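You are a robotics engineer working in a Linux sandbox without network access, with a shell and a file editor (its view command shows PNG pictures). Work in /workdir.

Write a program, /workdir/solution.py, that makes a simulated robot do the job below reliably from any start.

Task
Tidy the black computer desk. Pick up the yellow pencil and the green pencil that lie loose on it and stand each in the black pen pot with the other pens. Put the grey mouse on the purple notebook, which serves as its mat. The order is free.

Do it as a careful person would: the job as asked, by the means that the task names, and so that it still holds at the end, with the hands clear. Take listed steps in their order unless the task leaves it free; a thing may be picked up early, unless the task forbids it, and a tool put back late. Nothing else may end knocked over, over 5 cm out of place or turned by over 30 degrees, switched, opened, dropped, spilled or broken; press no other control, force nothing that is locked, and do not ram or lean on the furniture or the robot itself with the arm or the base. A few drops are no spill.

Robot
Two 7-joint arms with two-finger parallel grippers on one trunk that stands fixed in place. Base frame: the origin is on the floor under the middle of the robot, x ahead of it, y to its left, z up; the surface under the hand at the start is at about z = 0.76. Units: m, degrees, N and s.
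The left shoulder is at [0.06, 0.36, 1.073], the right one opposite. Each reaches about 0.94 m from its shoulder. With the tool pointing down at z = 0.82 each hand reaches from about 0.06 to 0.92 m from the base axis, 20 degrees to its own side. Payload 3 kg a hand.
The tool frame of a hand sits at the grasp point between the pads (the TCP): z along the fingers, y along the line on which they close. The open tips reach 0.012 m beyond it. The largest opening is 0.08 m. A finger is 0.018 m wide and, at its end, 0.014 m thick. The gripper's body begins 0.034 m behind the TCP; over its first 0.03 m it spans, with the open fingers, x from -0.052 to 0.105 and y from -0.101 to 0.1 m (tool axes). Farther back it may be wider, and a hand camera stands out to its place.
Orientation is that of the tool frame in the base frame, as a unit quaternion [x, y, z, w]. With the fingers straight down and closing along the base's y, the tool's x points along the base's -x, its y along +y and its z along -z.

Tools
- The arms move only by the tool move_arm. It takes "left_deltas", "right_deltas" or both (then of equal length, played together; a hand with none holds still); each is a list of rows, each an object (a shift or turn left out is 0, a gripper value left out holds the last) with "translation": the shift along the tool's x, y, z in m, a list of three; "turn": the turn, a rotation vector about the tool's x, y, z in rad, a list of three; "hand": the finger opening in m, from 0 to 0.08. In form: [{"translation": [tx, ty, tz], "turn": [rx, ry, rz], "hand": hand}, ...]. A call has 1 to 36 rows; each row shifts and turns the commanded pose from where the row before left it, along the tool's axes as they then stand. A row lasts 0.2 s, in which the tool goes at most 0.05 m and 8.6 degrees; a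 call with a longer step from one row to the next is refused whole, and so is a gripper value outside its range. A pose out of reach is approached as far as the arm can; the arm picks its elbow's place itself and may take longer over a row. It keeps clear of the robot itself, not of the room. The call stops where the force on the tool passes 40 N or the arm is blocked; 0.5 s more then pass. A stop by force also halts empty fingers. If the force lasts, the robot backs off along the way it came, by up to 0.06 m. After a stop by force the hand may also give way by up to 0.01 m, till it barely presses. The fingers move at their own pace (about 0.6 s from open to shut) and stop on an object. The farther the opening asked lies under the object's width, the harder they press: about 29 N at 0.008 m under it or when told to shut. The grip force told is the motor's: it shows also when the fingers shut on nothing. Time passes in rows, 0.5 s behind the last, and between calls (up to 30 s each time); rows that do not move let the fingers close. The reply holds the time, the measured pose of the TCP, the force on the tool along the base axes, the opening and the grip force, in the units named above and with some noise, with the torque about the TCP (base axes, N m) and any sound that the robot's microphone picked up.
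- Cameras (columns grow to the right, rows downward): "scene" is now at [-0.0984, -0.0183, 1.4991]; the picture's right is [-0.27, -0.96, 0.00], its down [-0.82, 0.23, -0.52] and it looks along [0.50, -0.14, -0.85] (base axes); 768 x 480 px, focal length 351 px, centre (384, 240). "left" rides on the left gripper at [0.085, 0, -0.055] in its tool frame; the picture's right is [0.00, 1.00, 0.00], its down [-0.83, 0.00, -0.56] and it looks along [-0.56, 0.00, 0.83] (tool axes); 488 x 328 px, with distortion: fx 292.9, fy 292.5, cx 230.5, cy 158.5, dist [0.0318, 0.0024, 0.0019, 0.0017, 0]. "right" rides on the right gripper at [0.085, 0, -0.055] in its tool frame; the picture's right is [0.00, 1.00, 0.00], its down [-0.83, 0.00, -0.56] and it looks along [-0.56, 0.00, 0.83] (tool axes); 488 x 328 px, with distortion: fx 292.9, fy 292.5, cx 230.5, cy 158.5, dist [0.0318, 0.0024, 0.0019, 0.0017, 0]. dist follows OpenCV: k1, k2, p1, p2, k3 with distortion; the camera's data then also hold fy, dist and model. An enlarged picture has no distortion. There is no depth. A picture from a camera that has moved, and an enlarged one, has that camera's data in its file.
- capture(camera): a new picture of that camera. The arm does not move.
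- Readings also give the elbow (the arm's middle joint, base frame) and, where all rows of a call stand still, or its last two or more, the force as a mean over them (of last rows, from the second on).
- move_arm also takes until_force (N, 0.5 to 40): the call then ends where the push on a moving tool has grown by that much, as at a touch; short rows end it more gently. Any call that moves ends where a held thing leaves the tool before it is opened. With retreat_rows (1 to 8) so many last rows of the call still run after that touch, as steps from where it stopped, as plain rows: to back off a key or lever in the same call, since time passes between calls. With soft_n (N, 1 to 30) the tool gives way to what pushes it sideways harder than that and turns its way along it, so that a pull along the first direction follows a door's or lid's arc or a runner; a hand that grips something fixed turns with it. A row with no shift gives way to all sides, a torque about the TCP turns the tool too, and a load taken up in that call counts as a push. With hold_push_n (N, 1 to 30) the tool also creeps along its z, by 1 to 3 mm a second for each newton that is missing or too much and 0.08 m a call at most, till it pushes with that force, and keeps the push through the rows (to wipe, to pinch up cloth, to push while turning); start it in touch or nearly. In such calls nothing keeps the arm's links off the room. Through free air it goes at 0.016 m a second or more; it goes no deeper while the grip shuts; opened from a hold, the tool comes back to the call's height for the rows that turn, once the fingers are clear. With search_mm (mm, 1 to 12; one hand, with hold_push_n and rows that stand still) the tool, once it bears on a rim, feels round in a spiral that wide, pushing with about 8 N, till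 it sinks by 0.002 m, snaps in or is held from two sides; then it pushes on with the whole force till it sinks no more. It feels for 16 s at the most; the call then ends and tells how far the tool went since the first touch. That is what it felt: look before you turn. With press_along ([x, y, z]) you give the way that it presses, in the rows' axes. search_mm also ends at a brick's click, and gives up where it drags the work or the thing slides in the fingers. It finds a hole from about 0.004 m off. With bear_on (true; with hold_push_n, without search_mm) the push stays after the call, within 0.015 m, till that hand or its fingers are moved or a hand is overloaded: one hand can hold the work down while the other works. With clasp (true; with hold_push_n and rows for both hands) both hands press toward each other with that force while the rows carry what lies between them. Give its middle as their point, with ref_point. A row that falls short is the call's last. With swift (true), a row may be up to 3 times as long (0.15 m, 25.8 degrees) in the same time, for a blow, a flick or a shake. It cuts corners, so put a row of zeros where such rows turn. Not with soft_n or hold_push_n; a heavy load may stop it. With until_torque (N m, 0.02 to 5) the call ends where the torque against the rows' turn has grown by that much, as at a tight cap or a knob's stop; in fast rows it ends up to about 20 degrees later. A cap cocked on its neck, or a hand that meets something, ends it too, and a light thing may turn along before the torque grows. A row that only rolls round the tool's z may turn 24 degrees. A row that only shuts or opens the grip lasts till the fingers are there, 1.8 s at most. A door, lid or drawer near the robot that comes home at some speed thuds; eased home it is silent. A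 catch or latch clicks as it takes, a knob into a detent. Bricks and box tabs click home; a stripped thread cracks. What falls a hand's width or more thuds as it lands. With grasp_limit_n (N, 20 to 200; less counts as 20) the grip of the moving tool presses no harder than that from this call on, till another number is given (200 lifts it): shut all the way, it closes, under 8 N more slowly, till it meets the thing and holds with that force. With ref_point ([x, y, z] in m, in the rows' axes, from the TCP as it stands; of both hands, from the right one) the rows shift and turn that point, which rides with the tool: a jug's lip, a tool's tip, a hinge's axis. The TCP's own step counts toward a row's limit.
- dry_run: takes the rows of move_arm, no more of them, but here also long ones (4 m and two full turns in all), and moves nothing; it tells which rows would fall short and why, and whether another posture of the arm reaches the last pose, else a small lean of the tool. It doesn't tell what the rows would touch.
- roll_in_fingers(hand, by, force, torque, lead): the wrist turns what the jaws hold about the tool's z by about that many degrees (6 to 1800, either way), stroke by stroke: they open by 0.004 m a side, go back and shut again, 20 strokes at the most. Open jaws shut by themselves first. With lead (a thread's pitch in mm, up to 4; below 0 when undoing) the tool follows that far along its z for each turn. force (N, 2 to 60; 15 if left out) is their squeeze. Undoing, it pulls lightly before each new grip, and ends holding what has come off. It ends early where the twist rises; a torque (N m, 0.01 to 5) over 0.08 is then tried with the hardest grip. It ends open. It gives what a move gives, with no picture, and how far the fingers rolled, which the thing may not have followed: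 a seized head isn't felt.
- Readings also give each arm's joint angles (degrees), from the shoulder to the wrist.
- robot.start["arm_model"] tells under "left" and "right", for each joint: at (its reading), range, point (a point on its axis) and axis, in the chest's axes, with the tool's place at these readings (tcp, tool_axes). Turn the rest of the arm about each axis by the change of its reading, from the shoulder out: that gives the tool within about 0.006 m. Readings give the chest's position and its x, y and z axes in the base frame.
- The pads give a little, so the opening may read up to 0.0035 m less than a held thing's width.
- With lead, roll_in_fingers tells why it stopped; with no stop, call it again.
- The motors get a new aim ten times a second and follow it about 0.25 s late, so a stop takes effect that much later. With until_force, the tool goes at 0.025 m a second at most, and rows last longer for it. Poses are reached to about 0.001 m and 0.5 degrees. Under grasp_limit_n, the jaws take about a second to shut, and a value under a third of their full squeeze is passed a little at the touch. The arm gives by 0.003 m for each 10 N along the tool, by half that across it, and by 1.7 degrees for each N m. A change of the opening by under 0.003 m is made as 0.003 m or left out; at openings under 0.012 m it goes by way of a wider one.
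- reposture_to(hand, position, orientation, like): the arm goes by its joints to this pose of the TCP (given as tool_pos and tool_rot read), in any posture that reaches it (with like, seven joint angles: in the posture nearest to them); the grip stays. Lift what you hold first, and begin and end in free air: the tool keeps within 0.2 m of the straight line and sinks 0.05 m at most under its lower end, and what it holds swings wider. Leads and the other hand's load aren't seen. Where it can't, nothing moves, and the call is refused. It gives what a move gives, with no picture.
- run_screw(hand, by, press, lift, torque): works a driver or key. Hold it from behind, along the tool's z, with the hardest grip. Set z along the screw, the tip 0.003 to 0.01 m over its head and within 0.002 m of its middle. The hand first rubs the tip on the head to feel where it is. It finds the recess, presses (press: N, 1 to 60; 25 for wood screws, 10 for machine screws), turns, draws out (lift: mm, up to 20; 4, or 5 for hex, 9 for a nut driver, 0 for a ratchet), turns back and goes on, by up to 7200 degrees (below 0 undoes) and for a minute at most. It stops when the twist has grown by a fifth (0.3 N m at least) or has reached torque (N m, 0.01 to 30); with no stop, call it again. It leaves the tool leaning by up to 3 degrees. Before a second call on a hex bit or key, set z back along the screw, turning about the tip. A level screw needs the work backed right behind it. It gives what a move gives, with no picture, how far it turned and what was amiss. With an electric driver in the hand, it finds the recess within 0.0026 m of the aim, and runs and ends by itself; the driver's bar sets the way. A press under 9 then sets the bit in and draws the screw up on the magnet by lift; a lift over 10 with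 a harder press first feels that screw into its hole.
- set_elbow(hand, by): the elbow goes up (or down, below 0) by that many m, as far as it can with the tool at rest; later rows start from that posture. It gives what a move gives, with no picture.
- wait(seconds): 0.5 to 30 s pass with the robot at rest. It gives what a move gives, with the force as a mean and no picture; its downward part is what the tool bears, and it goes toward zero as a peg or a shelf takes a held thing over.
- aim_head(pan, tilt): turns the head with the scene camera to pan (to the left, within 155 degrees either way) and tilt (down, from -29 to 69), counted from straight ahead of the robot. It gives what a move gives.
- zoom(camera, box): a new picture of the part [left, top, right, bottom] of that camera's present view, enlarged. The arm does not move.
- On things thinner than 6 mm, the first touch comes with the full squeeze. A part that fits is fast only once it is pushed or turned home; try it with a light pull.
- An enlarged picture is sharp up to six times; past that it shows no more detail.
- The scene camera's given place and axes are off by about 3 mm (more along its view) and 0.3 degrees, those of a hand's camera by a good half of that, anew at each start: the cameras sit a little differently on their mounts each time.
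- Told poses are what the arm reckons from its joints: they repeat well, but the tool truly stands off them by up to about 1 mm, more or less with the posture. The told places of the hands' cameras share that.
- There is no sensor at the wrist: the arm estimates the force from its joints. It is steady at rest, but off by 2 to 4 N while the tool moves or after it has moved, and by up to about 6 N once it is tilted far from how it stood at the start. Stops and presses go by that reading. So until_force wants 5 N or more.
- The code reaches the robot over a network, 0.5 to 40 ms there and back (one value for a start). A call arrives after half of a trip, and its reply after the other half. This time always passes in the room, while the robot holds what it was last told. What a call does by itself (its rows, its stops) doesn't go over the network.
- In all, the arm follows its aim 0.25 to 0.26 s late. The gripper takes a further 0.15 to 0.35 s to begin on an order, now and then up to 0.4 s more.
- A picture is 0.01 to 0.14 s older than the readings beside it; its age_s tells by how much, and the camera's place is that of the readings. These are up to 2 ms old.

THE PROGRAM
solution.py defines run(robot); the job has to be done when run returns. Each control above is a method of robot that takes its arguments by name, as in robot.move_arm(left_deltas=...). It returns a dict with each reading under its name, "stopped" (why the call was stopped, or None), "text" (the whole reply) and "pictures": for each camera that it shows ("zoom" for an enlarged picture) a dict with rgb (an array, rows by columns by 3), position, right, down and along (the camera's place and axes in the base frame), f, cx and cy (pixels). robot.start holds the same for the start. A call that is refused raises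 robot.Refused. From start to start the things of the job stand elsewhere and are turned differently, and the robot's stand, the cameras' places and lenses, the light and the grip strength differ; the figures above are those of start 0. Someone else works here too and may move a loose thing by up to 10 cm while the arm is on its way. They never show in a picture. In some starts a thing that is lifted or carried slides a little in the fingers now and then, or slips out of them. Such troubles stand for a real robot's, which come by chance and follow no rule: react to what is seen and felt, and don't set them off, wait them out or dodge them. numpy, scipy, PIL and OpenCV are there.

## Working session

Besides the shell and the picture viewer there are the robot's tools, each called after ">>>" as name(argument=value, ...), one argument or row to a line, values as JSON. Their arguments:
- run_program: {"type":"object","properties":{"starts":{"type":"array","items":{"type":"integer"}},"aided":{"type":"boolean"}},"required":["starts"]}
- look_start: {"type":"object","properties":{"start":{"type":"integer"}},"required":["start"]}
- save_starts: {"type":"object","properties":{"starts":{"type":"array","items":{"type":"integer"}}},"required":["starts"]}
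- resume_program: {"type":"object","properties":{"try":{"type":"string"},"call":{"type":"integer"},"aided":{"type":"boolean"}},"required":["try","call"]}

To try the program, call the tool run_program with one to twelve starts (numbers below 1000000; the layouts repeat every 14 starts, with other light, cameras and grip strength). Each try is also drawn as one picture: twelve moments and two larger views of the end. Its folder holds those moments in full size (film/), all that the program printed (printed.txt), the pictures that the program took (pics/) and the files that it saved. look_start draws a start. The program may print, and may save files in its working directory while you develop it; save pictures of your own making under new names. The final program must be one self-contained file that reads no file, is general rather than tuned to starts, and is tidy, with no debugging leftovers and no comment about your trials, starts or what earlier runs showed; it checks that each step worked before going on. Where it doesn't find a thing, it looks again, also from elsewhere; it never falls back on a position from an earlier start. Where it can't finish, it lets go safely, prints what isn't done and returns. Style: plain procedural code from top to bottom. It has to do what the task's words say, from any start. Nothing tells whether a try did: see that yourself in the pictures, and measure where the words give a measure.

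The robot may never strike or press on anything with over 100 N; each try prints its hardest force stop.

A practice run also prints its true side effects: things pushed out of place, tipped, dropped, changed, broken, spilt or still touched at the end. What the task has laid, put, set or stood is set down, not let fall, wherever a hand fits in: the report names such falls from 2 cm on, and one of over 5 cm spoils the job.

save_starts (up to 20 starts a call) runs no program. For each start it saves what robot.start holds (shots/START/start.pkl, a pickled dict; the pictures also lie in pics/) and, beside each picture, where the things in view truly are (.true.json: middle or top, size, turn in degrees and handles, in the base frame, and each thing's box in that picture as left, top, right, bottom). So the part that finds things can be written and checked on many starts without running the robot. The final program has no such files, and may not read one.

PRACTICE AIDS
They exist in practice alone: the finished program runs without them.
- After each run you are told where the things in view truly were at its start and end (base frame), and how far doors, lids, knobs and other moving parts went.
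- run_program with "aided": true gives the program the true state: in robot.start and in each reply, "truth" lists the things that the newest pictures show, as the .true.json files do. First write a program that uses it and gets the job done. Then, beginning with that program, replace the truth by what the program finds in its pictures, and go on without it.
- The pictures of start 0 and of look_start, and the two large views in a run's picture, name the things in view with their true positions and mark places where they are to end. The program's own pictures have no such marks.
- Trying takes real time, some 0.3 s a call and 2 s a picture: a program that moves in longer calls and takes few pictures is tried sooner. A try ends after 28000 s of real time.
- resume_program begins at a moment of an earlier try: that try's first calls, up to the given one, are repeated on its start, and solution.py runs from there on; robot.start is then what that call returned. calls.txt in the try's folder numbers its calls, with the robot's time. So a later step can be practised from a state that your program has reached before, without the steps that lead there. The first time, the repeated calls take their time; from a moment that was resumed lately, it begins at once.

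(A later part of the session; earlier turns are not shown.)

```bash
cd /workdir; cat dev/p7_pencil.py
```

```text
# ---------------------------------------------------------------- the pencils

def locate_pencil(robot, side, name):
    """Look closely at a pencil; from two sides if it may lie on something."""
    picture = locate(robot, side, name)
    if not picture:
        return False
    first = world[name]
    length = norm(first["paint"][1] - first["paint"][0])
    gap = thing_gap(np.linspace(*first["ends"], 20), (name,)).min()
    log("lies", round(length, 4), round(gap, 4))  #DBG
    if gap > 0.002 and abs(length - np.ptp(PAINT)) < 0.005:
        return True
    if look_aslant(robot, side, middle_of(name), 0.28, 0.55, [picture["position"]]):
        other = capture(robot, side)
        paint = find_paint(other, name)
        if paint is not None and norm(paint.mean(0) - middle_of(name)) < 0.04:
            paint = min(paint, paint[::-1], key=lambda ends: norm(ends - first["paint"]).sum())
            heights = DESK_Z + PENCIL_TOP + np.arange(0, 0.1, 0.001)[:, None, None]
            here, there = at_height(picture, first["paint"], heights), at_height(other, paint, heights)
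            steps = np.argmin(norm(here - there), 0)
            world[name] = as_pencil(here[np.where(steps > 4, steps, 0), [0, 1]])
            seen(name, world[name]); log("raised", steps)  #DBG
    return True


def pencil_grasps(name):
    """Chains for grasps near either end of a pencil, the fingers reaching down to what it lies on; and which end."""
    ends = world[name]["ends"]
    choice = grid([0, 1], [0, 0.01, 0.025, 0.06], np.radians([10, 0, 20, 35]), [0, -0.004, 0.004, -0.007, 0.007])
    near, tilt, aside = choice[:, 0].astype(int), choice[:, 2:3], choice[:, 3:]
    along = unit(ends[1 - near] - ends[near])
    across = unit(np.cross(along, UP))
    above = np.cross(across, along)
    fingers = np.sin(tilt) * along - np.cos(tilt) * above
    rotations = np.stack([np.cross(across, fingers), across, fingers], -1)
    corner = ends[near] + (np.where(near, 0.012, 0.007) + choice[:, 1])[:, None] * along - PENCIL_RADIUS * above
    places = corner + aside * across - rotations @ np.array([-FINGER_HALF_WIDTH, 0, FINGERTIP])
    raised = corner[:, 2:] > DESK_Z + 0.005
    points = np.vstack([finger_points(PENCIL_OPENING), hand_points(PENCIL_OPENING)])
    gap = hand_gap(places + 0.014 * raised * UP, rotations, points, (name,))
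    costs = near + 80 * choice[:, 1] + 8 * np.abs(tilt[:, 0] - np.radians(10)) + 5 * shortfall(gap, 0.008) + 2 * raised[:, 0]
    costs += 3 * ~on_desk(corner, -0.01) + 6e4 * aside[:, 0] ** 2
    return stack(places, rotations, np.where(gap > 0, costs, np.inf), [0.1 * UP, 0.025 * UP]), near


def rollings(name):
    """Chains that put the shut fingertips on a pencil and roll it aside, out to where one of its ends is free."""
    ends = world[name]["ends"]
    share, sign, cover, flip, tilt = grid([0.2, 0.4, 0.6, 0.8], [-1, 1], [0.002, 0.005, 0.009, 0.013], [-1, 1], [0, 0.2, -0.2]).T[..., None]
    along = unit((ends[1] - ends[0]) * [1, 1, 0])
    aside = sign * np.cross(along, UP)
    rotations = turn(aside, tilt[:, 0]) @ np.stack(np.broadcast_arrays(flip * np.cross(UP, along), flip * along, -UP), -1)
    top = ends[0] + share * (ends[1] - ends[0]) + (PENCIL_RADIUS + 0.014 * np.abs(tilt)) * UP
    start = top + (FINGER_HALF_WIDTH - cover) * aside - FINGERTIP * rotations[..., 2]
    places = np.stack([start + 0.1 * UP, start + 0.022 * UP, start, start + (2 * cover + 0.003) * aside], 1)
    rotations = np.repeat(rotations[:, None], places.shape[1], 1)
    gap = hand_gap(places, rotations, np.vstack([finger_points(0), hand_points(0)]), (name,)).min(1)
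    rolled = np.linspace(*ends, 12) + ((cover + 0.002) * aside)[:, None]
    room = thing_gap(rolled, (name,))
    free_end = np.maximum(room[:, :3].min(1), room[:, -3:].min(1))
    costs = 10 * shortfall(free_end, 0.028) + 2 * shortfall(room.min(1), 0.004).clip(0, 2) + 2 * shortfall(gap, 0.003)
    costs += 3 * ~on_desk(rolled, -0.012).all(1) + 4 * np.abs(tilt[:, 0]) - 0.2 * np.abs(share[:, 0] - 0.5)
    return places, rotations, np.where(gap > -0.004, costs, np.inf)


def roll_out(robot, side, name):
    """Roll a pencil a little way out from where the fingers do not fit round it."""
    set_fingers(robot, side, 0)
    places, rotations, _ = chains = rollings(name)
    way = go_to(robot, side, chains, skip=(name,))
    log("nudge", way, way is not None and chains[2][way].round(2))  #DBG
    if way is not None:
        (_, above, start, end), rotation = places[way], rotations[way, 0]
        for offset in np.outer([0, 0.002, 0.004], unit(end - start)):
            glide(robot, side, [(above + offset, rotation)], 0.01)
            if touch_down(robot, side, start + offset - 0.002 * UP, rotation) < 0.0055:
                place = tool(side)[0] - 0.002 * UP
                glide(robot, side, [(place, rotation), (place + end - start - 2 * offset, rotation)], 0.002)
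                break
        shift(robot, side, 0.08 * UP)
    set_fingers(robot, side, PENCIL_OPENING)


def pencil_load(side, name, near, ends):
    """A held pencil, by the end that is gripped and by its near and far end in tool axes."""
    along = unit(ends[1] - ends[0])
    above = unit(np.cross([0, 1, 0], along))
    return {"name": name, "side": side, "width": 0.007, "near": near, "ends": ends, "points": np.linspace(*ends, 12),
            "grip": ends[0] - along * ends[0, 0] / along[0], "foot": ends.mean(0) - PENCIL_RADIUS * above,
            "axes": np.stack([along, np.cross(above, along), above], 1)}


def grasped(side, name, near, place, rotation):
    """The load that a hand has once it shuts on a pencil at this pose."""
    return pencil_load(side, name, near, (world[name]["ends"][[near, 1 - near]] - place) @ rotation * [1, 0, 1])


def reach_for(robot, side, name, chains, near):
    """Bring the fingers over a pencil, look again and lower them round it. Returns the load to be, or why there is none."""
    grasp = go_to(robot, side, chains, skip=(name,))
    if grasp is None:
        return "no room"
    glide(robot, side, [(chains[0][grasp, 1], chains[1][grasp, 1])], 0.015)
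    picture = capture(robot, side)
    ends = track_pencil(picture, name, near[grasp])
    seen(name, None if ends is None else {"ends": ends})  #DBG
    outcome = "moved"
    if ends is not None:
        world[name] = {"ends": ends}
        if "keyboard" in world:
            world["keyboard"] = find_keyboard(picture, world["keyboard"]) or world["keyboard"]
        places, rotations, costs = pencil_grasps(name)[0]
        log("grasp", grasp, costs[grasp].round(2), costs.min().round(2))  #DBG
        place, rotation, outcome = places[grasp, -1], rotations[grasp, -1], "no room"
        if np.isfinite(costs[grasp]):
            glide(robot, side, [(places[grasp, 1], rotation)], 0.005)
            if touch_down(robot, side, place - 0.001 * UP, rotation) < 0.0055:
                return grasped(side, name, near[grasp], *tool(side))
    shift(robot, side, 0.08 * UP)
    return outcome


def pick_pencil(robot, side, name):
    """Pick a pencil up by one end, unless it turns out to suit the other arm. Returns the load, or None."""
    set_fingers(robot, side, PENCIL_OPENING)
    cramped = 0
    for _ in range(8):
        if not locate_pencil(robot, side, name) or pencil_arm(name) != side:
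            break
        chains, near = pencil_grasps(name)
        if cramped > 1 or chains[2].min() > 7:
            roll_out(robot, side, name)
            cramped = 0
            continue
        outcome = reach_for(robot, side, name, chains, near)
        if outcome == "no room":
            cramped += 1
        elif outcome != "moved":
            return outcome if take_up(robot, side, outcome, PENCIL_OPENING) else None
    return None


def check_hold(robot, load):
    """See how the pencil sits in the fingers, and correct the load if it has slid. Returns whether it had."""
    data = camera_now(robot, load["side"])
    pictures = [enlarge(robot, load["side"], data["position"] + data["along"] + np.outer(rows, data["down"]))
                for rows in ((-0.52, -0.12), (-0.13, 0.27), (0.2, 0.55))]
    ends = held_pencil(pictures, load)
    inhand(load); log("held", None if ends is None else ((ends - load["ends"]) * 1000).round().tolist())  #DBG
    if ends is None or norm(ends[1] - load["ends"][1]) < 0.007:
        return False
    load.update(pencil_load(load["side"], load["name"], load["near"], ends))
    return True


def free_lines(avoid):
    """Lines along which a pencil goes into the pot clear of the pens, to rest on the rim: feet, ways up and costs."""
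    centre = world["pot"]["at"] * [1, 1, 0]
    feet, outward = disc(POT_BORE - 0.012, 0.003), heading(np.arange(48) * np.pi / 24)
    feet, outward = np.repeat(feet, len(outward), 0), np.tile(outward, (len(feet), 1))
    run = (POT_BORE - PENCIL_RADIUS) * outward - feet
    leaning, skew = np.sum(run * outward, 1), norm(np.cross(run, outward))
    steady = (leaning > 0.012) & (leaning < 0.045) & (skew < 0.5 * leaning)
    feet, outward, run, leaning, skew = (part[steady] for part in (feet, outward, run, leaning, skew))
    feet = centre + feet + POT_FLOOR * UP
    resting, going = (unit(run - back * outward + (POT_RIM - POT_FLOOR) * UP) for back in (0, 0.008))
    reach = np.linspace(0, 0.19, 28)[:, None]
    points = np.concatenate([feet[:, None] + reach * direction[:, None] for direction in (going, resting)], 1)
    gaps = [segment_distance(points, *ends).min(1) - STICKS[colour][1] for colour, ends in world["pot"].get("sticks", {}).items()]
    gaps += [norm(points - point).min(1) for point in avoid]
    gap = np.min(gaps + [np.full(len(feet), 0.03)], 0) - PENCIL_RADIUS
    costs = 8 * shortfall(gap, 0.014) + 25 * np.abs(leaning - 0.02) + skew / leaning
    marks, left, best = np.c_[feet, 0.03 * outward], costs.copy(), []
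    for _ in range(40):
        best.append(np.argmin(left))
        left[norm(marks - marks[best[-1]]) < 0.007] = np.inf
    DBGV["line"] = np.repeat(gap[best], 24)  #DBG
    return feet[best], going[best], costs[best]


def insertions(load, avoid=()):
    """Chains that lower a held pencil into the pot."""
    rolls = np.arange(24) * np.pi / 12
    feet, ups, costs = (np.repeat(part, len(rolls), 0) for part in free_lines(avoid))
    near, far = load["ends"]
    rotations = turn(ups, np.resize(rolls, len(ups))) @ swing(unit(near - far), ups)
    places = feet - rotations @ far
    sticks = world["pot"].get("sticks", {})
    rim = world["pot"]["at"] * [1, 1, 0] + POT_RIM * UP + (POT_RADIUS - 0.003) * heading(np.arange(24) * np.pi / 12)
    around = np.vstack([rim] + [np.linspace(ends.mean(0), ends[1], 9) for ends in sticks.values()])
    radii = np.r_[np.full(len(rim), 0.003), np.repeat([STICKS[colour][1] for colour in sticks], 9)]
    local = (around - places[:, None]) @ rotations
    close = np.min([(box_distance(local - (low + high) / 2, (high - low) / 2) - radii).min(1)
                    for low, high in hand_boxes(PENCIL_OPENING)], 0)
    points = hand_points(PENCIL_OPENING)
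    gap = np.min([hand_gap(places + rise * ups, rotations, points, ("pot", load["name"])) for rise in (0, 0.1, 0.19)], 0)
    costs = costs + 5 * shortfall(close, 0.012) + 3 * shortfall(gap, 0.03)
    DBGV.update(close=close, gap=gap)  #DBG
    return stack(places, rotations, np.where((close > -0.002) & (gap > 0.008), costs, np.inf), [0.19 * ups, 0.1 * ups])


def stand_pencil(robot, load):
    """Lower a held pencil into the pot and let go of it there. Returns whether it got that far."""
    side, blocked = load["side"], []
    check_hold(robot, load)
    for _ in range(6):
        chains = insertions(load, blocked)
        way = go_to(robot, side, chains, load, names(load))
        if way is None:
            return False
        (over, _, seat), rotation = chains[0][way], chains[1][way, 0]
        up = unit(over - seat)
        log("insert", {k: round(float(v[way]), 4) for k, v in DBGV.items() if len(k) > 1}, "lean", np.degrees(np.arccos(up[2])).round(1), "cost", chains[2][way].round(2), chains[2].min().round(2))  #DBG
        if check_hold(robot, load):
            continue
        if not pot_has_moved(robot, load):
            stopped = glide(robot, side, [(seat + 0.018 * up, rotation)], 0.005, until_force=8)
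            log("lowered", stopped, now[side + "_force"])  #DBG
            if holds(side, load):
                touch_down(robot, side, tool(side)[0] - 0.021 * up, rotation)
            short = (tool(side)[0] - seat) @ up
            inhand(load)  #DBG
            if not holds(side, load) or short < 0.025 and not pot_has_moved(robot, load):
                set_fingers(robot, side, PENCIL_OPENING)
                shift(robot, side, 0.07 * up, 0.01)
                return True
            blocked.append(tool(side)[0] + rotation @ load["ends"][1])
            glide(robot, side, [(over, rotation)], 0.01)
        if not holds(side, load) or not study_pot(robot, side, load):
            break
    return False


def pencil_arm(name):
    """The arm that can best take a pencil from where it lies to the pot, or else one that can at least take it up."""
    ranked, skip = [], (name, "other arm")
    chains, near = pencil_grasps(name)
    for side in SIDES:
        for cost, grasp, _ in postures_for(side, chains, skip)[:1]:
            load = grasped(side, name, near[grasp], chains[0][grasp, -1], chains[1][grasp, -1])
            ranked.append((cost + least_cost(side, insertions(load), skip) - 2 * (side == world["pot"].get("side")), side))
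    log("arms", name, [(round(float(c), 1), s) for c, s in ranked])  #DBG
    return min(ranked)[1] if ranked else nearest_side(middle_of(name))[0]


def tidy_pencil(robot, name):
    """One try at standing a pencil in the pot."""
    if not all(thing in world or search(robot, thing) for thing in ("pot", name)):
        return
    rest_both(robot)
    side = pencil_arm(name)
    if world["pot"].get("side") != side and not study_pot(robot, side) or in_pot(name):
        return
    load = pick_pencil(robot, side, name)
    if not load:
        return
    if not stand_pencil(robot, load) and holds(side, load):
        lay_aside(robot, load, nearest_side(middle_of("pot"))[0], "pot")
        return
    note_left(load)
    study_pot(robot, side)


def in_pot(name):
    return name in world.get("pot", {}).get("sticks", {})
```

```bash
cd /workdir; cat dev/p0_head.py dev/p1_kin.py
```

```text
"""Tidy the desk: stand two pencils in the pen pot and put the mouse on the notebook."""
import cv2
import numpy as np
from scipy import ndimage, optimize
from scipy.spatial.transform import Rotation

SIDES = ("left", "right")
UP = np.array([0.0, 0.0, 1.0])

# Sizes of the furniture and of the things (m).
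DESK_Z = 0.76
DESK_SIZE = np.array([0.56, 0.84])
SCREEN_ON_DESK = np.array([0.083, -0.12])     # from the desk's middle: to its back, to its left
SCREEN_WIDTH, SCREEN_BOTTOM, SCREEN_TOP = 0.442, DESK_Z + 0.065, DESK_Z + 0.344
SIZE = {"keyboard": np.array([0.135, 0.44, 0.026]),
        "notebook": np.array([0.21, 0.155, 0.013]),
        "mouse": np.array([0.112, 0.063, 0.038])}
# The mouse as a stack of rings: share of its length, share of its width, shift to its front, height, fall to its front.
MOUSE_RINGS = ((0.95, 0.75, 0.0, 0.002, 0.03), (1.02, 1.0, 0.0, 0.0155, 0.06),
               (0.82, 0.86, 0.001, 0.028, 0.07), (0.45, 0.4, -0.01, 0.036, 0.05))
MOUSE_TILTS = np.radians([0, -10, 10, -20, 20, -30, 30, -45, 45])
PENCILS = ("yellow pencil", "green pencil")
PENCIL_LENGTH, PENCIL_RADIUS, PENCIL_TOP = 0.175, 0.004, 0.0065
PAINT = np.array([0.024, 0.160])              # where a pencil's paint begins and ends, from the eraser
POT_RADIUS, POT_BORE, POT_FLOOR, POT_RIM = 0.04, 0.036, DESK_Z + 0.004, DESK_Z + 0.098
# What may stand in the pot, by colour: length, radius, the share of the length where the colour begins, the top's colour.
STICKS = {"white": (0.135, 0.01, 0.35, "red"), "blue": (0.141, 0.0055, 0.25, "silver"),
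          "red": (0.141, 0.0055, 0.25, "silver"), "black": (0.141, 0.0055, 0.25, "silver"),
          **{name: (PENCIL_LENGTH, PENCIL_RADIUS, 0.2, None) for name in PENCILS}}

ELBOW_FOLD = 168                              # degrees; folded farther, the arm comes too near itself

# The hand, in tool axes.
CAMERA_AT = np.array([0.085, 0.0, -0.055])
CAMERA_AXES = np.array([[0.0, 1.0, 0.0], [-0.827, 0.0, -0.563], [-0.563, 0.0, 0.827]])
FINGERTIP, FINGER_HALF_WIDTH = 0.012, 0.009
WIDE_OPEN, PENCIL_OPENING = 0.08, 0.018
HAND_BOXES = np.array([[[-0.021, -0.101, -0.065], [0.021, 0.101, -0.034]],
                       [[-0.031, -0.103, -0.100], [0.031, 0.103, -0.065]],
                       [[-0.055, -0.018, -0.085], [-0.031, 0.018, -0.044]],
                       [[0.074, -0.016, -0.086], [0.108, 0.016, -0.053]],
                       [[0.031, -0.008, -0.108], [0.074, 0.008, -0.074]]])
WRIST_BALLS = np.array([[0, 0, -0.245, 0.055], [0, 0, -0.19, 0.06], [0, 0, -0.135, 0.05],
                        [0, 0.055, -0.125, 0.035], [0, -0.055, -0.125, 0.035]])
HAND_BALLS = np.array([[0, 0.06, -0.06, 0.05], [0, -0.06, -0.06, 0.05], [0, 0, -0.02, 0.05], [0.08, 0, -0.07, 0.035]])

rng = np.random.default_rng(0)
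arms = {}       # each arm's joint model
now = {}        # the robot's latest readings
mounts = {}     # how far each hand's camera sits from its told place, in its own axes
world = {}      # what has been seen, by name


# ---------------------------------------------------------------- geometry

def norm(v):
    return np.linalg.norm(v, axis=-1)


def unit(v):
    v = np.asarray(v, float)
    return v / np.maximum(norm(v), 1e-9)[..., None]


def heading(yaw):
    """Level unit vectors at these angles (rad)."""
    yaw = np.asarray(yaw, float)
    return np.stack([np.cos(yaw), np.sin(yaw), np.zeros_like(yaw)], -1)


def yaw_of(v):
    return np.arctan2(v[..., 1], v[..., 0])


def turn(axis, angle):
    """Rotation matrices about these axes by these angles (rad)."""
    vectors = unit(axis) * np.asarray(angle, float)[..., None]
    return Rotation.from_rotvec(vectors.reshape(-1, 3)).as_matrix().reshape(vectors.shape + (3,))


def swing(a, b):
    """The shortest rotations that take the unit vectors a to b."""
    axis = np.cross(a, b)
    return turn(axis, np.arctan2(norm(axis), np.sum(a * b, -1)))


def apply(rotation, v):
    return (rotation @ np.asarray(v, float)[..., None])[..., 0]


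def grid(*values):
    """Every combination of these values, one to a row."""
    return np.stack(np.meshgrid(*values, indexing="ij"), -1).reshape(-1, len(values))


def into(frame, points):
    """Base-frame points in the axes of a thing that has a place and a yaw."""
    return (points - frame["at"]) @ turn(UP, frame["yaw"])


def out_of(frame, points):
    return frame["at"] + points @ turn(UP, frame["yaw"]).T


def box_distance(points, half):
    """Signed distance of points from a box that is centred on their origin."""
    over = np.abs(points) - half
    outside = np.maximum(over, 0)
    return np.sqrt(np.einsum("...i,...i", outside, outside)) + np.minimum(over.max(-1), 0)


def segment_distance(points, a, b):
    along = np.clip(np.sum((points - a) * (b - a), -1) / np.sum((b - a) ** 2, -1), 0, 1)
    return norm(points - a - along[..., None] * (b - a))


def box_points(low, high, spacing):
    """Points on the faces of a box."""
    points = grid(*[np.linspace(a, b, int(np.ceil((b - a) / spacing)) + 1) for a, b in zip(low, high)])
    return points[np.any(np.isclose(points, low) | np.isclose(points, high), 1)]


def ramp(value, low, high):
    return np.clip((value - low) / (high - low), 0, 1)


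def shortfall(value, wanted):
    """0 where the value is as large as wanted, growing to 1 where it is nil."""
    return np.maximum(1 - value / wanted, 0) ** 2


# ---------------------------------------------------------------- the arms' kinematics

def learn_arms(start):
    chest = np.array(start["chest position"], float)
    axes = np.array(start["chest axes"], float)
    for side in SIDES:
        model = start["arm_model"][side]
        joint_axes = unit(np.array(model["axis"]) @ axes)
        limits = np.array(model["range"], float).T
        limits[1, 3] = min(limits[1, 3], ELBOW_FOLD)
        arms[side] = {"at": np.array(model["at"]), "range": limits,
                      "point": chest + np.array(model["point"]) @ axes, "axis": joint_axes,
                      "cross": np.cross(np.eye(3), joint_axes[:, None]),
                      "tcp": chest + np.array(model["tcp"]) @ axes,
                      "tool": Rotation.from_matrix((np.array(model["tool_axes"]) @ axes).T).as_matrix()}
        arms[side]["home"] = yaw_of(np.array(start[side + "_tool_pos"]) - shoulder(side))


def shoulder(side):
    return arms[side]["point"][0]


def joints(side):
    return np.array(now[side + "_joint angles"], float)


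def tool(side):
    return np.array(now[side + "_tool_pos"], float), Rotation.from_quat(now[side + "_tool_rot"]).as_matrix()


def forward(side, q):
    """Tool place, tool axes, joint points and joint axes for rows of joint angles."""
    arm = arms[side]
    angles = np.radians(q - arm["at"])
    rotation = np.tile(np.eye(3), (len(q), 1, 1))
    place = np.tile(arm["point"][0], (len(q), 1))
    links = np.diff(np.vstack([arm["point"], arm["tcp"]]), axis=0)
    points, axes = [], []
    for j, cross in enumerate(arm["cross"]):
        points.append(place)
        axes.append(rotation @ arm["axis"][j])
        angle = angles[:, j, None, None]
        rotation = rotation @ (np.eye(3) + np.sin(angle) * cross + (1 - np.cos(angle)) * (cross @ cross))
        place = place + rotation @ links[j]
    return place, rotation @ arm["tool"], np.stack(points, 1), np.stack(axes, 1)


def inverse(side, places, rotations, q, rounds=12, relax=0.0):
    """Joint angles near q for these tool poses, whether they get there, and how freely the tool moves there.

    With relax, the spare joint motion is spent on getting away from the joints' limits.
    """
    low, high = arms[side]["range"]
    for step in range(rounds + 1):
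        place, rotation, points, axes = forward(side, q)
        twist = 0.5 * np.cross(rotation, rotations, axis=1).sum(2)
        error = np.hstack([places - place, 0.3 * twist])
        jacobian = np.concatenate([np.cross(axes, place[:, None] - points), 0.3 * axes], 2)
        square = jacobian.transpose(0, 2, 1) @ jacobian
        if step == rounds:
            break
        ease = -relax * (step < rounds - 6) * ((2 * q - low - high) / (high - low)) ** 3
        wanted = error - apply(jacobian.transpose(0, 2, 1), ease)
        change = ease + (jacobian @ np.linalg.solve(square + 3e-4 * np.eye(6), wanted[..., None]))[..., 0]
        change /= np.maximum(np.abs(change).max(1, keepdims=True) / 0.4, 1)
        q = np.clip(q + np.degrees(change), low + 4, high - 4)
    reached = (norm(error) < 0.002) & (np.sum(rotation * rotations, (1, 2)) > 2.9)
    return q, reached, np.sqrt(np.maximum(np.linalg.eigvalsh(square)[:, 0], 0))


def seed_postures(side, places):
    """Random elbow-up postures that point roughly at these places."""
    arm = arms[side]
    q = rng.uniform([-40, -40, -50, 60, -140, 20, -190], [40, 50, 50, 140, 140, 130, 100], (len(places), 7))
    ahead = np.c_[q[:, :1] * 0, q[:, 1:]]
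    wrist = forward(side, ahead)[2][:, 4] - shoulder(side)
    bearing = np.angle(np.exp(1j * (yaw_of(places - shoulder(side)) - yaw_of(wrist))))
    q[:, 0] = np.degrees(bearing) * arm["axis"][0][2]
    return q


# ---------------------------------------------------------------- what the arms may hit

def hand_boxes(opening):
    """The hand with its fingers, as boxes in tool axes."""
    inner = opening / 2
    finger = np.array([[[-0.009, inner, -0.008], [0.009, inner + 0.014, FINGERTIP]],
                       [[-0.010, inner, -0.020], [0.010, inner + 0.020, -0.008]],
                       [[-0.011, inner, -0.034], [0.011, inner + 0.026, -0.020]]])
    return np.concatenate([HAND_BOXES, finger, np.sort(finger * [1, -1, 1], axis=1)])


def hand_points(opening, load=None):
    """Points on the hand and on what it holds."""
    return np.vstack([box_points(low, high, 0.036) for low, high in hand_boxes(opening)] + ([load["points"]] if load else []))


def finger_points(opening):
    return np.vstack([box_points(low, high, 0.009) for low, high in hand_boxes(opening)[len(HAND_BOXES):]])


def names(load):
    return (load["name"],) if load else ()


def arm_balls(side, q):
    """Balls that cover the arm from the upper arm to the flange, then coarse ones for the hand."""
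    place, rotation, points, axes = forward(side, q)
    top, elbow, wrist = points[:, 2], points[:, 3], points[:, 4]
    forearm = unit(axes[:, 4] * np.sum(axes[:, 4] * (wrist - elbow), 1, keepdims=True))
    balls = [(top + t * (shoulder(side) - top), 0.07) for t in (0.55, 0.25)]
    balls += [(elbow + s * axes[:, 3], 0.07) for s in (-0.05, 0.05)]
    balls += [(wrist - t * forearm, 0.07) for t in (0.31, 0.23)]
    balls += [(wrist - t * forearm + s * axes[:, 5], r)
              for t, s, r in ((0.15, 0.03, 0.06), (0.15, -0.03, 0.06), (0.08, 0.06, 0.05), (0.08, -0.06, 0.05),
                              (0, 0.075, 0.055), (0, -0.075, 0.055), (0, 0, 0.06))]
    balls += [(place + rotation @ ball[:3], ball[3]) for ball in np.vstack([WRIST_BALLS, HAND_BALLS])]
    return np.stack([centre for centre, _ in balls], 1), np.array([radius for _, radius in balls])


def solids(skip=()):
    """The things seen so far, as upright boxes: their frame and their half sizes."""
    boxes = []
    if "desk" in world:
        desk = world["desk"]
        for at, half in (([0.016, 0, 0.205], [0.022, 0.236, 0.155]), ([0.07, 0, 0.15], [0.04, 0.05, 0.15]),
                         ([0.045, 0, 0], [0.111, 0.112, 0.012])):
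            boxes.append(({"at": out_of(desk, np.r_[SCREEN_ON_DESK, 0] + at), "yaw": desk["yaw"]}, np.array(half)))
    for name, size in SIZE.items():
        if name in world and name not in skip:
            boxes.append((world[name], size * [0.5, 0.5, 1]))
    return boxes


def thing_gap(points, skip=()):
    """Distance of points from the things on the desk."""
    gap = np.ones(points.shape[:-1])
    for frame, half in solids(skip):
        gap = np.minimum(gap, box_distance(into(frame, points), half))
    if "pot" in world and "pot" not in skip:
        offset = points - world["pot"]["at"]
        beside, above = norm(offset[..., :2]), offset[..., 2]
        flare = POT_RADIUS + np.clip(above - 0.07, 0, 0.03)
        gap = np.minimum(gap, box_distance(np.stack([beside, above], -1), np.stack([flare, flare * 0 + 0.18], -1)))
    for name in PENCILS:
        if name in world and name not in skip:
            gap = np.minimum(gap, segment_distance(points, *world[name]["ends"]) - PENCIL_RADIUS)
    return gap


def room_gap(side, points):
    """How far points lie inside the space taken as free: where the arm began, round the desk, and on the way to it."""
    flat, foot = points * [1, 1, 0], shoulder(side) * [1, 1, 0]
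    home = np.minimum(0.24 - segment_distance(flat, foot, foot + 0.3 * heading(arms[side]["home"])), points[..., 2] - DESK_Z - 0.15)
    between = 0.3 - segment_distance(flat, foot, world.get("desk", world["gaze"])["at"] * [1, 1, 0])
    if "desk" not in world:
        return np.maximum(home, np.minimum(between + 0.05, points[..., 2] - SCREEN_TOP - 0.04))
    around = -box_distance(into(world["desk"], points)[..., :2] + [0.15, 0], DESK_SIZE / 2 + [0.2, 0.28])
    return np.minimum(np.max([home, around, between], 0), points[..., 2] - DESK_Z)


def arm_gap(side, q, skip=()):
    """The arm's clearance from the room, the things on the desk, and the rest of the robot."""
    centres, radii = arm_balls(side, q)
    links, sizes = centres[:, :-4], radii[:-4]
    gap = np.minimum(np.min(thing_gap(links, skip) - sizes, 1), np.min(room_gap(side, links) - sizes, 1) + 0.015)
    other = SIDES[side == "left"]
    if "other arm" not in skip:
        others = arm_balls(other, joints(other)[None])[0][0]
        squares = norm(centres)[..., None] ** 2 + norm(others) ** 2 - 2 * centres @ others.T
        gap = np.minimum(gap, np.min(np.sqrt(np.abs(squares)) - radii[:, None] - radii, (1, 2)) - 0.03)
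    posts = [(shoulder(other), 0.13, 0), (np.array([-0.1, 0, 1.55]), 0.09, 0), (shoulder(side), 0.115, 8)]
    for top, radius, first in posts:
        to_post = segment_distance(centres[:, first:], top, top * [1, 1, 0]) - radii[first:] - radius
        gap = np.minimum(gap, to_post.min(1))
    to_upper_arm = norm(centres[:, -7:, None] - centres[:, None, :2]) - radii[-7:, None] - radii[:2]
    return np.minimum(gap, to_upper_arm.min((1, 2)))


def placed(places, rotations, points):
    """Points given in tool axes, in the base frame for each tool pose."""
    return places[..., None, :] + points @ np.swapaxes(rotations, -1, -2)


def hand_gap(places, rotations, points, skip=()):
    return thing_gap(placed(places, rotations, points), skip).min(-1)


# ---------------------------------------------------------------- planning

def postures_for(side, chains, skip=(), limit=60, seeds=14):
    """Ways for one arm to run through chains of tool poses, the best first.

    chains holds the places and the rotations (chain, pose, ...) and a cost for each chain.
    A way is (cost, chain, posture at the chain's first pose).
    """
    places, rotations, costs = chains
    stretch = norm(places - 0.207 * rotations[..., 2] - shoulder(side)).max(1)
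    room = np.min(thing_gap(placed(places, rotations, WRIST_BALLS[:, :3]), skip) - WRIST_BALLS[:, 3], (1, 2))
    promise = np.where((stretch < 0.8) & (room > 0.008), costs + 3 * shortfall(room, 0.05) + 2 * ramp(stretch, 0.7, 0.8), np.inf)
    order = np.argsort(promise)[:np.isfinite(promise).sum()]
    low, high = arms[side]["range"]
    for first in range(0, min(len(order), 4 * limit), limit):
        chain = np.repeat(order[first:first + limit], seeds)
        q = seed_postures(side, places[chain, -1])
        q[::seeds] = joints(side)
        q, good, _ = inverse(side, places[chain, -1], rotations[chain, -1], q, 36, 0.15)
        cost = np.zeros(len(q))
        for k in reversed(range(places.shape[1])):
            q, chain, cost = q[good], chain[good], cost[good]
            if not len(q):
                break
            q, good, freedom = inverse(side, places[chain, k], rotations[chain, k], q, 6)
            gap, play = arm_gap(side, q, skip), np.minimum(q - low, high - q).min(1)
            good &= (gap > 0.008) & (play > 7) & (freedom > 0.02)
            cost = np.maximum(cost, 3 * shortfall(gap, 0.05) + 2 * shortfall(play, 30) + 2 * shortfall(freedom, 0.07))
        else:
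            if good.any():
                q, chain, cost = q[good], chain[good], cost[good]
                cost += costs[chain] + np.abs(q - joints(side)).max(1) / 300
                cost += np.sum((q[:, [1, 2, 4]] / [120, 120, 200]) ** 2, 1)
                return [(cost[i], chain[i], q[i]) for i in np.argsort(cost)]
    return []


def least_cost(side, chains, skip):
    return min([way[0] for way in postures_for(side, chains, skip)], default=100)


def strain(side, q, load):
    """For rows of postures: the tool's place, the least clearance, and the cost of a metre's way.

    A load is best kept low and well inside the desk's edges, where it comes to no harm if it slips.
    """
    skip = names(load)
    place, rotation = forward(side, q)[:2]
    points = placed(place, rotation, hand_points(now[side + "_width"]))
    gap = np.min([arm_gap(side, q, skip), thing_gap(points, skip).min(1), room_gap(side, points[:, ::3]).min(1)], 0)
    rate = 1 + 12 * shortfall(gap, 0.03 if load else 0.05)
    if load:
        points = placed(place, rotation, load["points"])
        heights = points[..., 2] - DESK_Z
        gap = np.minimum(gap, np.minimum(thing_gap(points, skip), heights).min(1) + 0.004)
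        off_desk = box_distance(into(world["desk"], points.mean(1))[:, :2], DESK_SIZE / 2 - 0.11)
        rate += 40 * heights.mean(1) + 60 * np.maximum(off_desk, 0)
        if "up" in load:
            rate += 300 * np.maximum(heights.min(1) - 0.05, 0)
            gap = np.minimum(gap, 0.1 - heights.min(1))
    return place, gap, rate


def skimming(places, rotations, load):
    """These tool places, at the height that has the load just clear of the desk or of the low things near it."""
    points = placed(places, rotations, load["points"])
    drop = points[..., 2].min(-1, keepdims=True) - DESK_Z - 0.018
    near = thing_gap(points - drop[..., None] * UP, names(load)).min(-1, keepdims=True) < 0.055
    return places - (drop - SIZE["keyboard"][2] * near) * UP


def cheapest_way(legs):
    """The cost of the best way through layers of nodes, given each leg's cost (layer, to, from), and its nodes."""
    total, before = np.zeros(legs.shape[2]), []
    for leg in legs:
        before.append(np.argmin(leg + total, 1))
        total = np.min(leg + total, 1)
    nodes = [np.argmin(total)]
    for choice in before[::-1]:
        nodes.append(choice[nodes[-1]])
    return total.min(), np.array(nodes[::-1])


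def plan_path(side, goal, load=None):
    """The cost of a way clear of everything to a goal posture, and its postures, or None. A load goes in short steps."""
    start = joints(side)
    ends, end_gaps, _ = strain(side, np.array([start, goal]), load)
    sweep, way = np.abs(goal - start).max(), norm(ends[1] - ends[0])
    count = int(np.clip(max(sweep / 12, way / 0.025) + 2, 2, 20) if load else np.clip(max(sweep / 22, way / 0.1) + 2, 4, 10))
    line, centres = np.linspace(start, goal, count + 1), np.linspace(*ends, count + 1)
    along = np.linspace(0, 1, 4 * count + 1)
    needed = np.minimum(0.014, np.minimum(end_gaps[0] + 0.1 * along, end_gaps[1] + 0.1 * (1 - along)) - 0.004)

    def clearance(path):
        return strain(side, np.vstack([np.linspace(path[:-1], path[1:], 4, False, axis=1).reshape(-1, 7), goal]), load)[1]

    if not load and np.all(clearance(line) > np.maximum(needed, min(0.04, end_gaps.min() - 0.003))):
        return 0, np.linspace(start, goal, int(sweep / 60) + 2)[1:]
    rotations = forward(side, line)[1][:, None]
    if load and "up" in load:
        rotations = swing(rotations @ load["up"], UP) @ rotations
    best, reach = None, min(0.06 + 0.3 * way + sweep / 1200, 0.3)
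    for scale, size in ((1, 150), (0.5, 70), (0.2, 50), (0.08, 30)):
        places = centres[:, None] + reach * scale * rng.uniform(-1, 1, (count + 1, size, 3))
        places[:, 0] = centres
        if load:
            places[:, 1::2] = skimming(places[:, 1::2], rotations, load)
        q = inverse(side, places.reshape(-1, 3), np.repeat(rotations[:, 0], size, 0), np.repeat(line, size, 0), 7)[0]
        q[:size], q[-size:] = start, goal
        q, places, gaps, rates = (part.reshape(count + 1, size, -1) for part in (q, *strain(side, q, load)))
        turns = np.abs(q[1:, :, None] - q[:-1, None]).max(-1)
        steps = norm(places[1:, :, None] - places[:-1, None]) + turns / 400
        lack = np.maximum(needed[::4, None, None] - gaps, 0)
        legs = steps * (rates[1:] + rates[:-1].swapaxes(1, 2)) / 2 + 20 * steps ** 2 + (lack[1:] > 0) * (20 + 1000 * lack[1:])
        legs += 100 * (turns > 50) + 100 * np.maximum(steps - (0.09 if load else 0.25), 0)
        middles = (places[1:, :, None] + places[:-1, None]) / 2
        for _ in range(12):
            cost, nodes = cheapest_way(legs)
            path = q[np.arange(count + 1), nodes]
            faults = np.flatnonzero(np.any((clearance(path) < needed)[1:].reshape(count, 4), 1))
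            if not len(faults):
                if np.abs(np.diff(path, axis=0)).max() < 50 and (not best or cost < best[0]):
                    best = cost, path[1:]
                break
            for k in faults:
                legs[k] += 3 * (norm(middles[k] - middles[k, nodes[k + 1], nodes[k]]) < 0.2 * reach * scale)
        centres = places[np.arange(count + 1), nodes]
        if best and not load and scale < 1:
            break
    return best
```

```bash
cd /workdir; cat dev/p2_move.py dev/p3_see.py dev/p5_look.py
```

```text
# ---------------------------------------------------------------- moving

def call(action, **arguments):
    """Run one of the robot's controls and note its readings."""
    reply = action(**arguments)
    now.update({key: value for key, value in reply.items() if key != "pictures"})
    if reply.get("stopped") and "until_force" not in arguments: log("STOP", action.__name__, reply["stopped"][:150], [tool(s)[0].round(3) for s in SIDES])  #DBG
    return reply


def glide(robot, side, poses, step=0.02, **options):
    """Move the tool in straight lines through these poses. Returns why it stopped early, or None."""
    place, rotation = tool(side)
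    rows = []
    for next_place, next_rotation in poses:
        twist = Rotation.from_matrix(rotation.T @ next_rotation).as_rotvec()
        count = int(np.ceil(max(norm(next_place - place) / step, norm(twist) / min(6 * step, 0.13), 1e-6)))
        for i in range(count):
            axes = rotation @ Rotation.from_rotvec(twist * i / count).as_matrix()
            rows.append({"translation": ((next_place - place) @ axes / count).tolist(),
                         "turn": (twist / count).tolist()})
        place, rotation = next_place, next_rotation
    for first in range(0, len(rows), 36):
        stopped = call(robot.move_arm, **{side + "_deltas": rows[first:first + 36]}, **options)["stopped"]
        if stopped:
            return stopped
    return None


def shift(robot, side, offset, step=0.02, **options):
    place, rotation = tool(side)
    return glide(robot, side, [(place + offset, rotation)], step, **options)


def set_fingers(robot, side, opening, **options):
    call(robot.move_arm, **{side + "_deltas": [{"hand": float(opening)}, {}, {}]}, **options)
    return now[side + "_width"]


def follow(robot, side, path, load=None):
    """Go through these postures. False where the arm refuses, is stopped, loses its load or ends up otherwise."""
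    for q in path:
        place, rotation = forward(side, q[None])[:2]
        try:
            reply = call(robot.reposture_to, hand=side, position=place[0].tolist(), like=q.tolist(),
                         orientation=Rotation.from_matrix(rotation[0]).as_quat().tolist())
        except robot.Refused as refusal:
            log("refused", q.round(), refusal)  #DBG
            return False
        elbows = forward(side, np.array([q, joints(side)]))[2][:, 3]
        if reply["stopped"] or norm(elbows[0] - elbows[1]) > 0.06 or np.abs(joints(side) - q)[3:].max() > 25:
            log("follow off", q.round(), joints(side), reply["stopped"])  #DBG
            return False
        if load and not holds(side, load):
            log("lost", load["name"], tool(side)[0].round(3))  #DBG
            return False
    return True


def holds(side, load):
    return now[side + "_width"] > 0.4 * load["width"]


def go_to(robot, side, chains, load=None, skip=()):
    """Bring the tool to the first pose of the best chain that can be run. Returns that chain's number, or None."""
    goals = []
    for way in postures_for(side, chains, skip):
        if len(goals) < 6 and all(np.abs(way[2] - other[2]).max() > 25 for other in goals):
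            goals.append(way)
    while goals and (not load or holds(side, load)):
        plans = []
        for number, (cost, _, goal) in enumerate(goals):
            plan = None if plans and (not load or cost + 1 > min(plans)[0]) else plan_path(side, goal, load)
            if plan:
                plans.append((cost + plan[0], number, plan[1]))
        log("path", side, [(round(p[0], 1), p[1], len(p[2])) for p in plans])  #DBG
        if not plans:
            break
        _, number, path = min(plans)
        chain = goals.pop(number)[1]
        if follow(robot, side, path, load):
            return chain
    return None


def rest_pose(side, bearing):
    place = shoulder(side) + 0.33 * heading(bearing) + [0, 0, 0.19]
    return place, turn(UP, bearing) @ np.diag([-1.0, 1.0, -1.0])


def draw_back(robot, side):
    """Before anything is known of the room: draw the hand up and back along its own arm."""
    glide(robot, side, [(rest_pose(side, arms[side]["home"])[0], tool(side)[1])], 0.04)


def rest(robot, side):
    """Fold the arm up by its own shoulder, out of the head camera's view and the other arm's way."""
    bearings = np.r_[np.sign(shoulder(side)[1]) * np.array([0.15, -0.2, 0.6]), arms[side]["home"]]
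    places, rotations = (np.array(part) for part in zip(*[rest_pose(side, bearing) for bearing in bearings]))
    place, rotation = tool(side)
    if np.any((norm(places - place) < 0.02) & (np.abs(rotations - rotation).max((1, 2)) < 0.1)):
        return True
    return go_to(robot, side, (places[:, None], rotations[:, None], np.arange(4.0))) is not None


def rest_both(robot):
    for side in SIDES:
        rest(robot, side)


def make_room(robot, side):
    return rest(robot, SIDES[side == "left"])


def touch_down(robot, side, place, rotation):
    """Go slowly to a pose, ending at a light touch. Returns by how much the tool fell short."""
    for force in (6, 9):
        stopped = glide(robot, side, [(place, rotation)], 0.002, until_force=force)
        log("touch", force, stopped and stopped[:40], (1000 * (tool(side)[0] - place)).round(1), now[side + "_force"])  #DBG
        if not stopped or norm(tool(side)[0] - place) < 0.006:
            break
    return norm(tool(side)[0] - place)


def stack(places, rotations, costs, offsets):
    """Chains that come to each pose by way of these offsets from it."""
    places = np.stack([places + offset for offset in offsets] + [places], 1)
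    return places, np.repeat(rotations[:, None], places.shape[1], 1), costs


# ---------------------------------------------------------------- pictures

def camera_axes(picture):
    return np.array([picture["right"], picture["down"], picture["along"]], float)


def project(picture, points):
    """Pixel places (column, row) of base-frame points; far outside the picture for points it cannot show."""
    local = (points - picture["position"]) @ camera_axes(picture).T
    depth = np.maximum(local[..., 2], 1e-3)
    x, y = np.clip(local[..., 0] / depth, -3, 3), np.clip(local[..., 1] / depth, -3, 3)
    k1, k2, p1, p2, k3 = picture.get("dist", np.zeros(5))
    r = np.minimum(x * x + y * y, 2)
    gain = 1 + r * (k1 + r * (k2 + r * k3))
    x, y = x * gain + 2 * p1 * x * y + p2 * (r + 2 * x * x), y * gain + p1 * (r + 2 * y * y) + 2 * p2 * x * y
    pixels = np.stack([picture["cx"] + picture["f"] * x, picture["cy"] + picture.get("fy", picture["f"]) * y], -1)
    return np.where(local[..., 2:] > 0.01, pixels - 0.5, -1e4)


def rays(picture, pixels):
    matrix = np.array([[picture["f"], 0, picture["cx"]], [0, picture.get("fy", picture["f"]), picture["cy"]], [0, 0, 1]])
    flat = cv2.undistortPoints(np.reshape(pixels, (-1, 1, 2)) + 0.5, matrix, np.array(picture.get("dist", np.zeros(5))))
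    return unit(np.c_[flat[:, 0], np.ones(len(flat))] @ camera_axes(picture))


def at_height(picture, points, z):
    """Where the lines of sight through these points meet the height z."""
    sight = points - picture["position"]
    return picture["position"] + sight * ((z - picture["position"][2]) / sight[..., 2:])


def pick(image, pixels):
    """The values of an image at pixel places; 0 outside it."""
    flat = pixels.astype(np.float32).reshape(-1, 2)
    rows = np.pad(flat, ((0, -len(flat) % 1024), (0, 0))).reshape(-1, 1024, 2)
    values = cv2.remap(np.asarray(image, np.float32), rows, None, cv2.INTER_LINEAR)
    return values.reshape((-1,) + image.shape[2:])[:len(flat)].reshape(pixels.shape[:-1] + image.shape[2:])


def sample(picture, image, points):
    """The values of an image of the picture's size at base-frame points."""
    return pick(image, project(picture, points))


def in_view(picture, points, border=0):
    pixels = project(picture, points)
    return np.all((pixels >= border) & (pixels <= np.array(picture["rgb"].shape[1::-1]) - 1 - border), -1)


def blur(image, sigma):
    return cv2.GaussianBlur(np.asarray(image, np.float32), (0, 0), sigma)


def hsv(rgb):
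    """Hue (degrees), saturation and value (0 to 1)."""
    return np.moveaxis(cv2.cvtColor(np.asarray(rgb, np.float32) / 255, cv2.COLOR_RGB2HSV), -1, 0)


def hue_near(hue, middle, width):
    return ramp(np.abs((hue - middle + 180) % 360 - 180), 1.25 * width, 0.75 * width)


def refine(score, start, steps):
    """Climb from start to the nearest peak of a score."""
    start = np.asarray(start, float)
    result = optimize.minimize(lambda x: -score(x), start, method="Nelder-Mead",
                               options={"initial_simplex": np.vstack([start, start + np.diag(steps)]),
                                        "xatol": 1e-4, "fatol": 1e-4})
    return result.x, -result.fun


def posed(poses, points):
    """Points of a thing's own frame in the base frame, for each pose (x, y, yaw) of the thing."""
    poses = np.asarray(poses, float)
    return placed(poses * [1, 1, 0], turn(UP, poses[..., 2]), points)


def outline(half, count):
    """Points round a rectangle, and the outward normals there."""
    t = (np.arange(count) + 0.5) / count * 2 - 1
    one = np.ones(count)
    points = np.vstack([np.c_[one, t], np.c_[-one, t], np.c_[t, one], np.c_[t, -one]])
    return points * half, np.trunc(points)


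# ---------------------------------------------------------------- finding the desk by its monitor

def find_desk(picture):
    """The desk's middle and yaw, from the violet screen that stands on it, or None."""
    hue, saturation, value = hsv(blur(picture["rgb"], 1))
    violet = hue_near(hue, 249, 15) * ramp(saturation, 0.2, 0.35) * ramp(value, 0.15, 0.25)
    labels, count = ndimage.label(ndimage.binary_opening(violet > 0.5, iterations=2))
    if not count:
        return None
    pixels = np.argwhere(labels == 1 + np.argmax(np.bincount(labels.ravel())[1:]))[:, ::-1]
    sight = rays(picture, pixels.mean(0))[0]
    middle = np.array([0, (SCREEN_BOTTOM + SCREEN_TOP) / 2])
    if len(pixels) < 500 or sight[2] > -0.1:
        return None
    edge, normals = outline(np.array([SCREEN_WIDTH, SCREEN_TOP - SCREEN_BOTTOM]) / 2, 14)

    def contrast(poses, image, reach):
        inner, outer = (sample(picture, image, posed(poses, np.c_[np.zeros(len(edge)), middle + edge + s * normals]))
                        for s in (-reach, reach))
        return np.mean(inner * (1 - outer), -1)

    guess = at_height(picture, picture["position"] + sight, middle[1])
    offsets = np.arange(-0.24, 0.25, 0.02)
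    poses = np.r_[guess[:2], yaw_of(sight)] + grid(offsets, offsets, np.radians(np.arange(-75, 76, 5)))
    scores = contrast(poses, blur(violet, 2), 0.02)
    fits = []
    for pose in poses[np.argsort(-scores)[:6]]:
        for reach in (0.012, 0.005):
            image = blur(violet, 0.5 * reach * picture["f"] / norm(guess - picture["position"]))
            pose, score = refine(lambda x: contrast(x, image, reach), pose, [reach, reach, 3 * reach])
        fits.append((score, *pose))
    score, *pose = max(fits)
    log("desk", np.round(pose, 3), round(score, 2))  #DBG
    if score < 0.42:
        return None
    return {"at": posed(pose, np.array([[*-SCREEN_ON_DESK, DESK_Z]]))[0], "yaw": pose[2]}


# ---------------------------------------------------------------- looking

def camera_now(robot, camera):
    """A camera's data as it stands, without taking a picture."""
    data = dict(robot.start["pictures"][camera])
    if camera == "scene":
        return now.get("scene", data)
    place, rotation = tool(camera)
    data["position"] = place + rotation @ CAMERA_AT
    data["right"], data["down"], data["along"] = CAMERA_AXES @ rotation.T
    return data


def corrected(picture, camera, load):
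    """The picture, prepared, with its camera where it has been found to sit."""
    keep(camera, picture)  #DBG
    picture = dict(picture, position=picture["position"] + mounts.get(camera, np.zeros(3)) @ camera_axes(picture))
    return prepare(picture, load)


def capture(robot, camera, load=None):
    picture = call(robot.capture, camera=camera)["pictures"][camera]
    if camera == "scene":
        now["scene"] = picture
    return corrected(picture, camera, load)


def enlarge(robot, camera, points, load=None):
    """An enlarged picture of the part of a camera's view that holds these points."""
    data = camera_now(robot, camera)
    full = np.array(data["rgb"].shape[1::-1])
    pixels = np.clip(project(data, points), 0, full)
    size = full * np.clip(np.max(np.ptp(pixels, axis=0) / full), 1 / 6, 0.98)
    corner = np.clip((pixels.min(0) + pixels.max(0) - size) / 2, 0, full - size)
    box = np.r_[corner, corner + size].astype(int).tolist()
    return corrected(call(robot.zoom, camera=camera, box=box)["pictures"]["zoom"], camera, load)


def surroundings(place, reach, height=0.0):
    """Points round a place on the desk, from the desk's top up to a height."""
    ring = place * [1, 1, 0] + reach * heading(np.arange(8) * np.pi / 4)
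    return np.vstack([ring + DESK_Z * UP, ring + (DESK_Z + height) * UP])


def hidden(eyes, target):
    """Whether the monitor stands between these eyes and the target."""
    if "desk" not in world:
        return np.zeros(eyes.shape[:-1], bool)
    frame, half = solids()[0]
    sight = target + np.linspace(0.05, 1, 40)[:, None] * (eyes[..., None, :] - target)
    return box_distance(into(frame, sight), half).min(-1) < 0.012


def view_poses(target, eyes, costs, load):
    """One-pose chains that put a hand's camera at one of these places, looking at the target."""
    costs = np.where(hidden(eyes, target), np.inf, costs)
    rolls = np.arange(12) * np.pi / 6
    along = np.repeat(unit(target - eyes), len(rolls), 0)
    right = apply(swing(-UP, along), heading(np.tile(rolls, len(eyes))))
    rotations = np.stack([right, np.cross(along, right), along], -1) @ CAMERA_AXES
    places = np.repeat(eyes, len(rolls), 0) - rotations @ CAMERA_AT
    gap = hand_gap(places, rotations, hand_points(WIDE_OPEN, load), names(load))
    costs = np.repeat(costs, len(rolls)) + 3 * shortfall(gap, 0.06) + 0.6 * (1 + rotations[:, 2, 2])
    return places[:, None], rotations[:, None], np.where(gap > 0.02, costs, np.inf)


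def eyes_around(target, distances, leans, bearings):
    """Places above a target, and each one's distance, lean from upright and bearing."""
    choice = grid(distances, leans, bearings)
    lean = choice[:, 1:2]
    return target + choice[:, :1] * (np.sin(lean) * heading(choice[:, 2]) + np.cos(lean) * UP), choice


def look_down(robot, side, target, distance, load=None):
    """Bring a hand's camera above the target. False where it cannot get there."""
    eyes, choice = eyes_around(target, distance * np.array([1, 1.25, 1.6]), [0.05, 0.3, 0.55, 0.8], np.arange(8) * np.pi / 4)
    costs = 2.5 * choice[:, 1] + choice[:, 0] / distance
    return go_to(robot, side, view_poses(target, eyes, costs, load), load) is not None


def look_aslant(robot, side, target, distance, lean, before, load=None):
    """Bring a hand's camera to a view of the target at about that lean, unlike the views from the places before."""
    eyes, choice = eyes_around(target, distance * np.array([1, 1.2]), lean * np.array([0.7, 1, 1.3]), np.arange(18) * np.pi / 9)
    apart = np.min([norm(unit(eyes - target) - unit(eye - target)) for eye in before], 0)
    costs = 3 * np.abs(choice[:, 1] - lean) + choice[:, 0] / distance + 10 * shortfall(apart, 0.7)
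    return go_to(robot, side, view_poses(target, eyes, np.where(apart > 0.25, costs, np.inf), load), load) is not None


def face(robot, target):
    """Turn the head to a place."""
    sight = target - camera_now(robot, "scene")["position"]
    tilt = np.degrees(np.arctan2(-sight[2], norm(sight[:2])))
    call(robot.aim_head, pan=float(np.clip(np.degrees(yaw_of(sight)), -150, 150)), tilt=float(np.clip(tilt, 0, 68)))
    return capture(robot, "scene")


def nearest_side(place):
    return sorted(SIDES, key=lambda side: norm(shoulder(side) - place))
```

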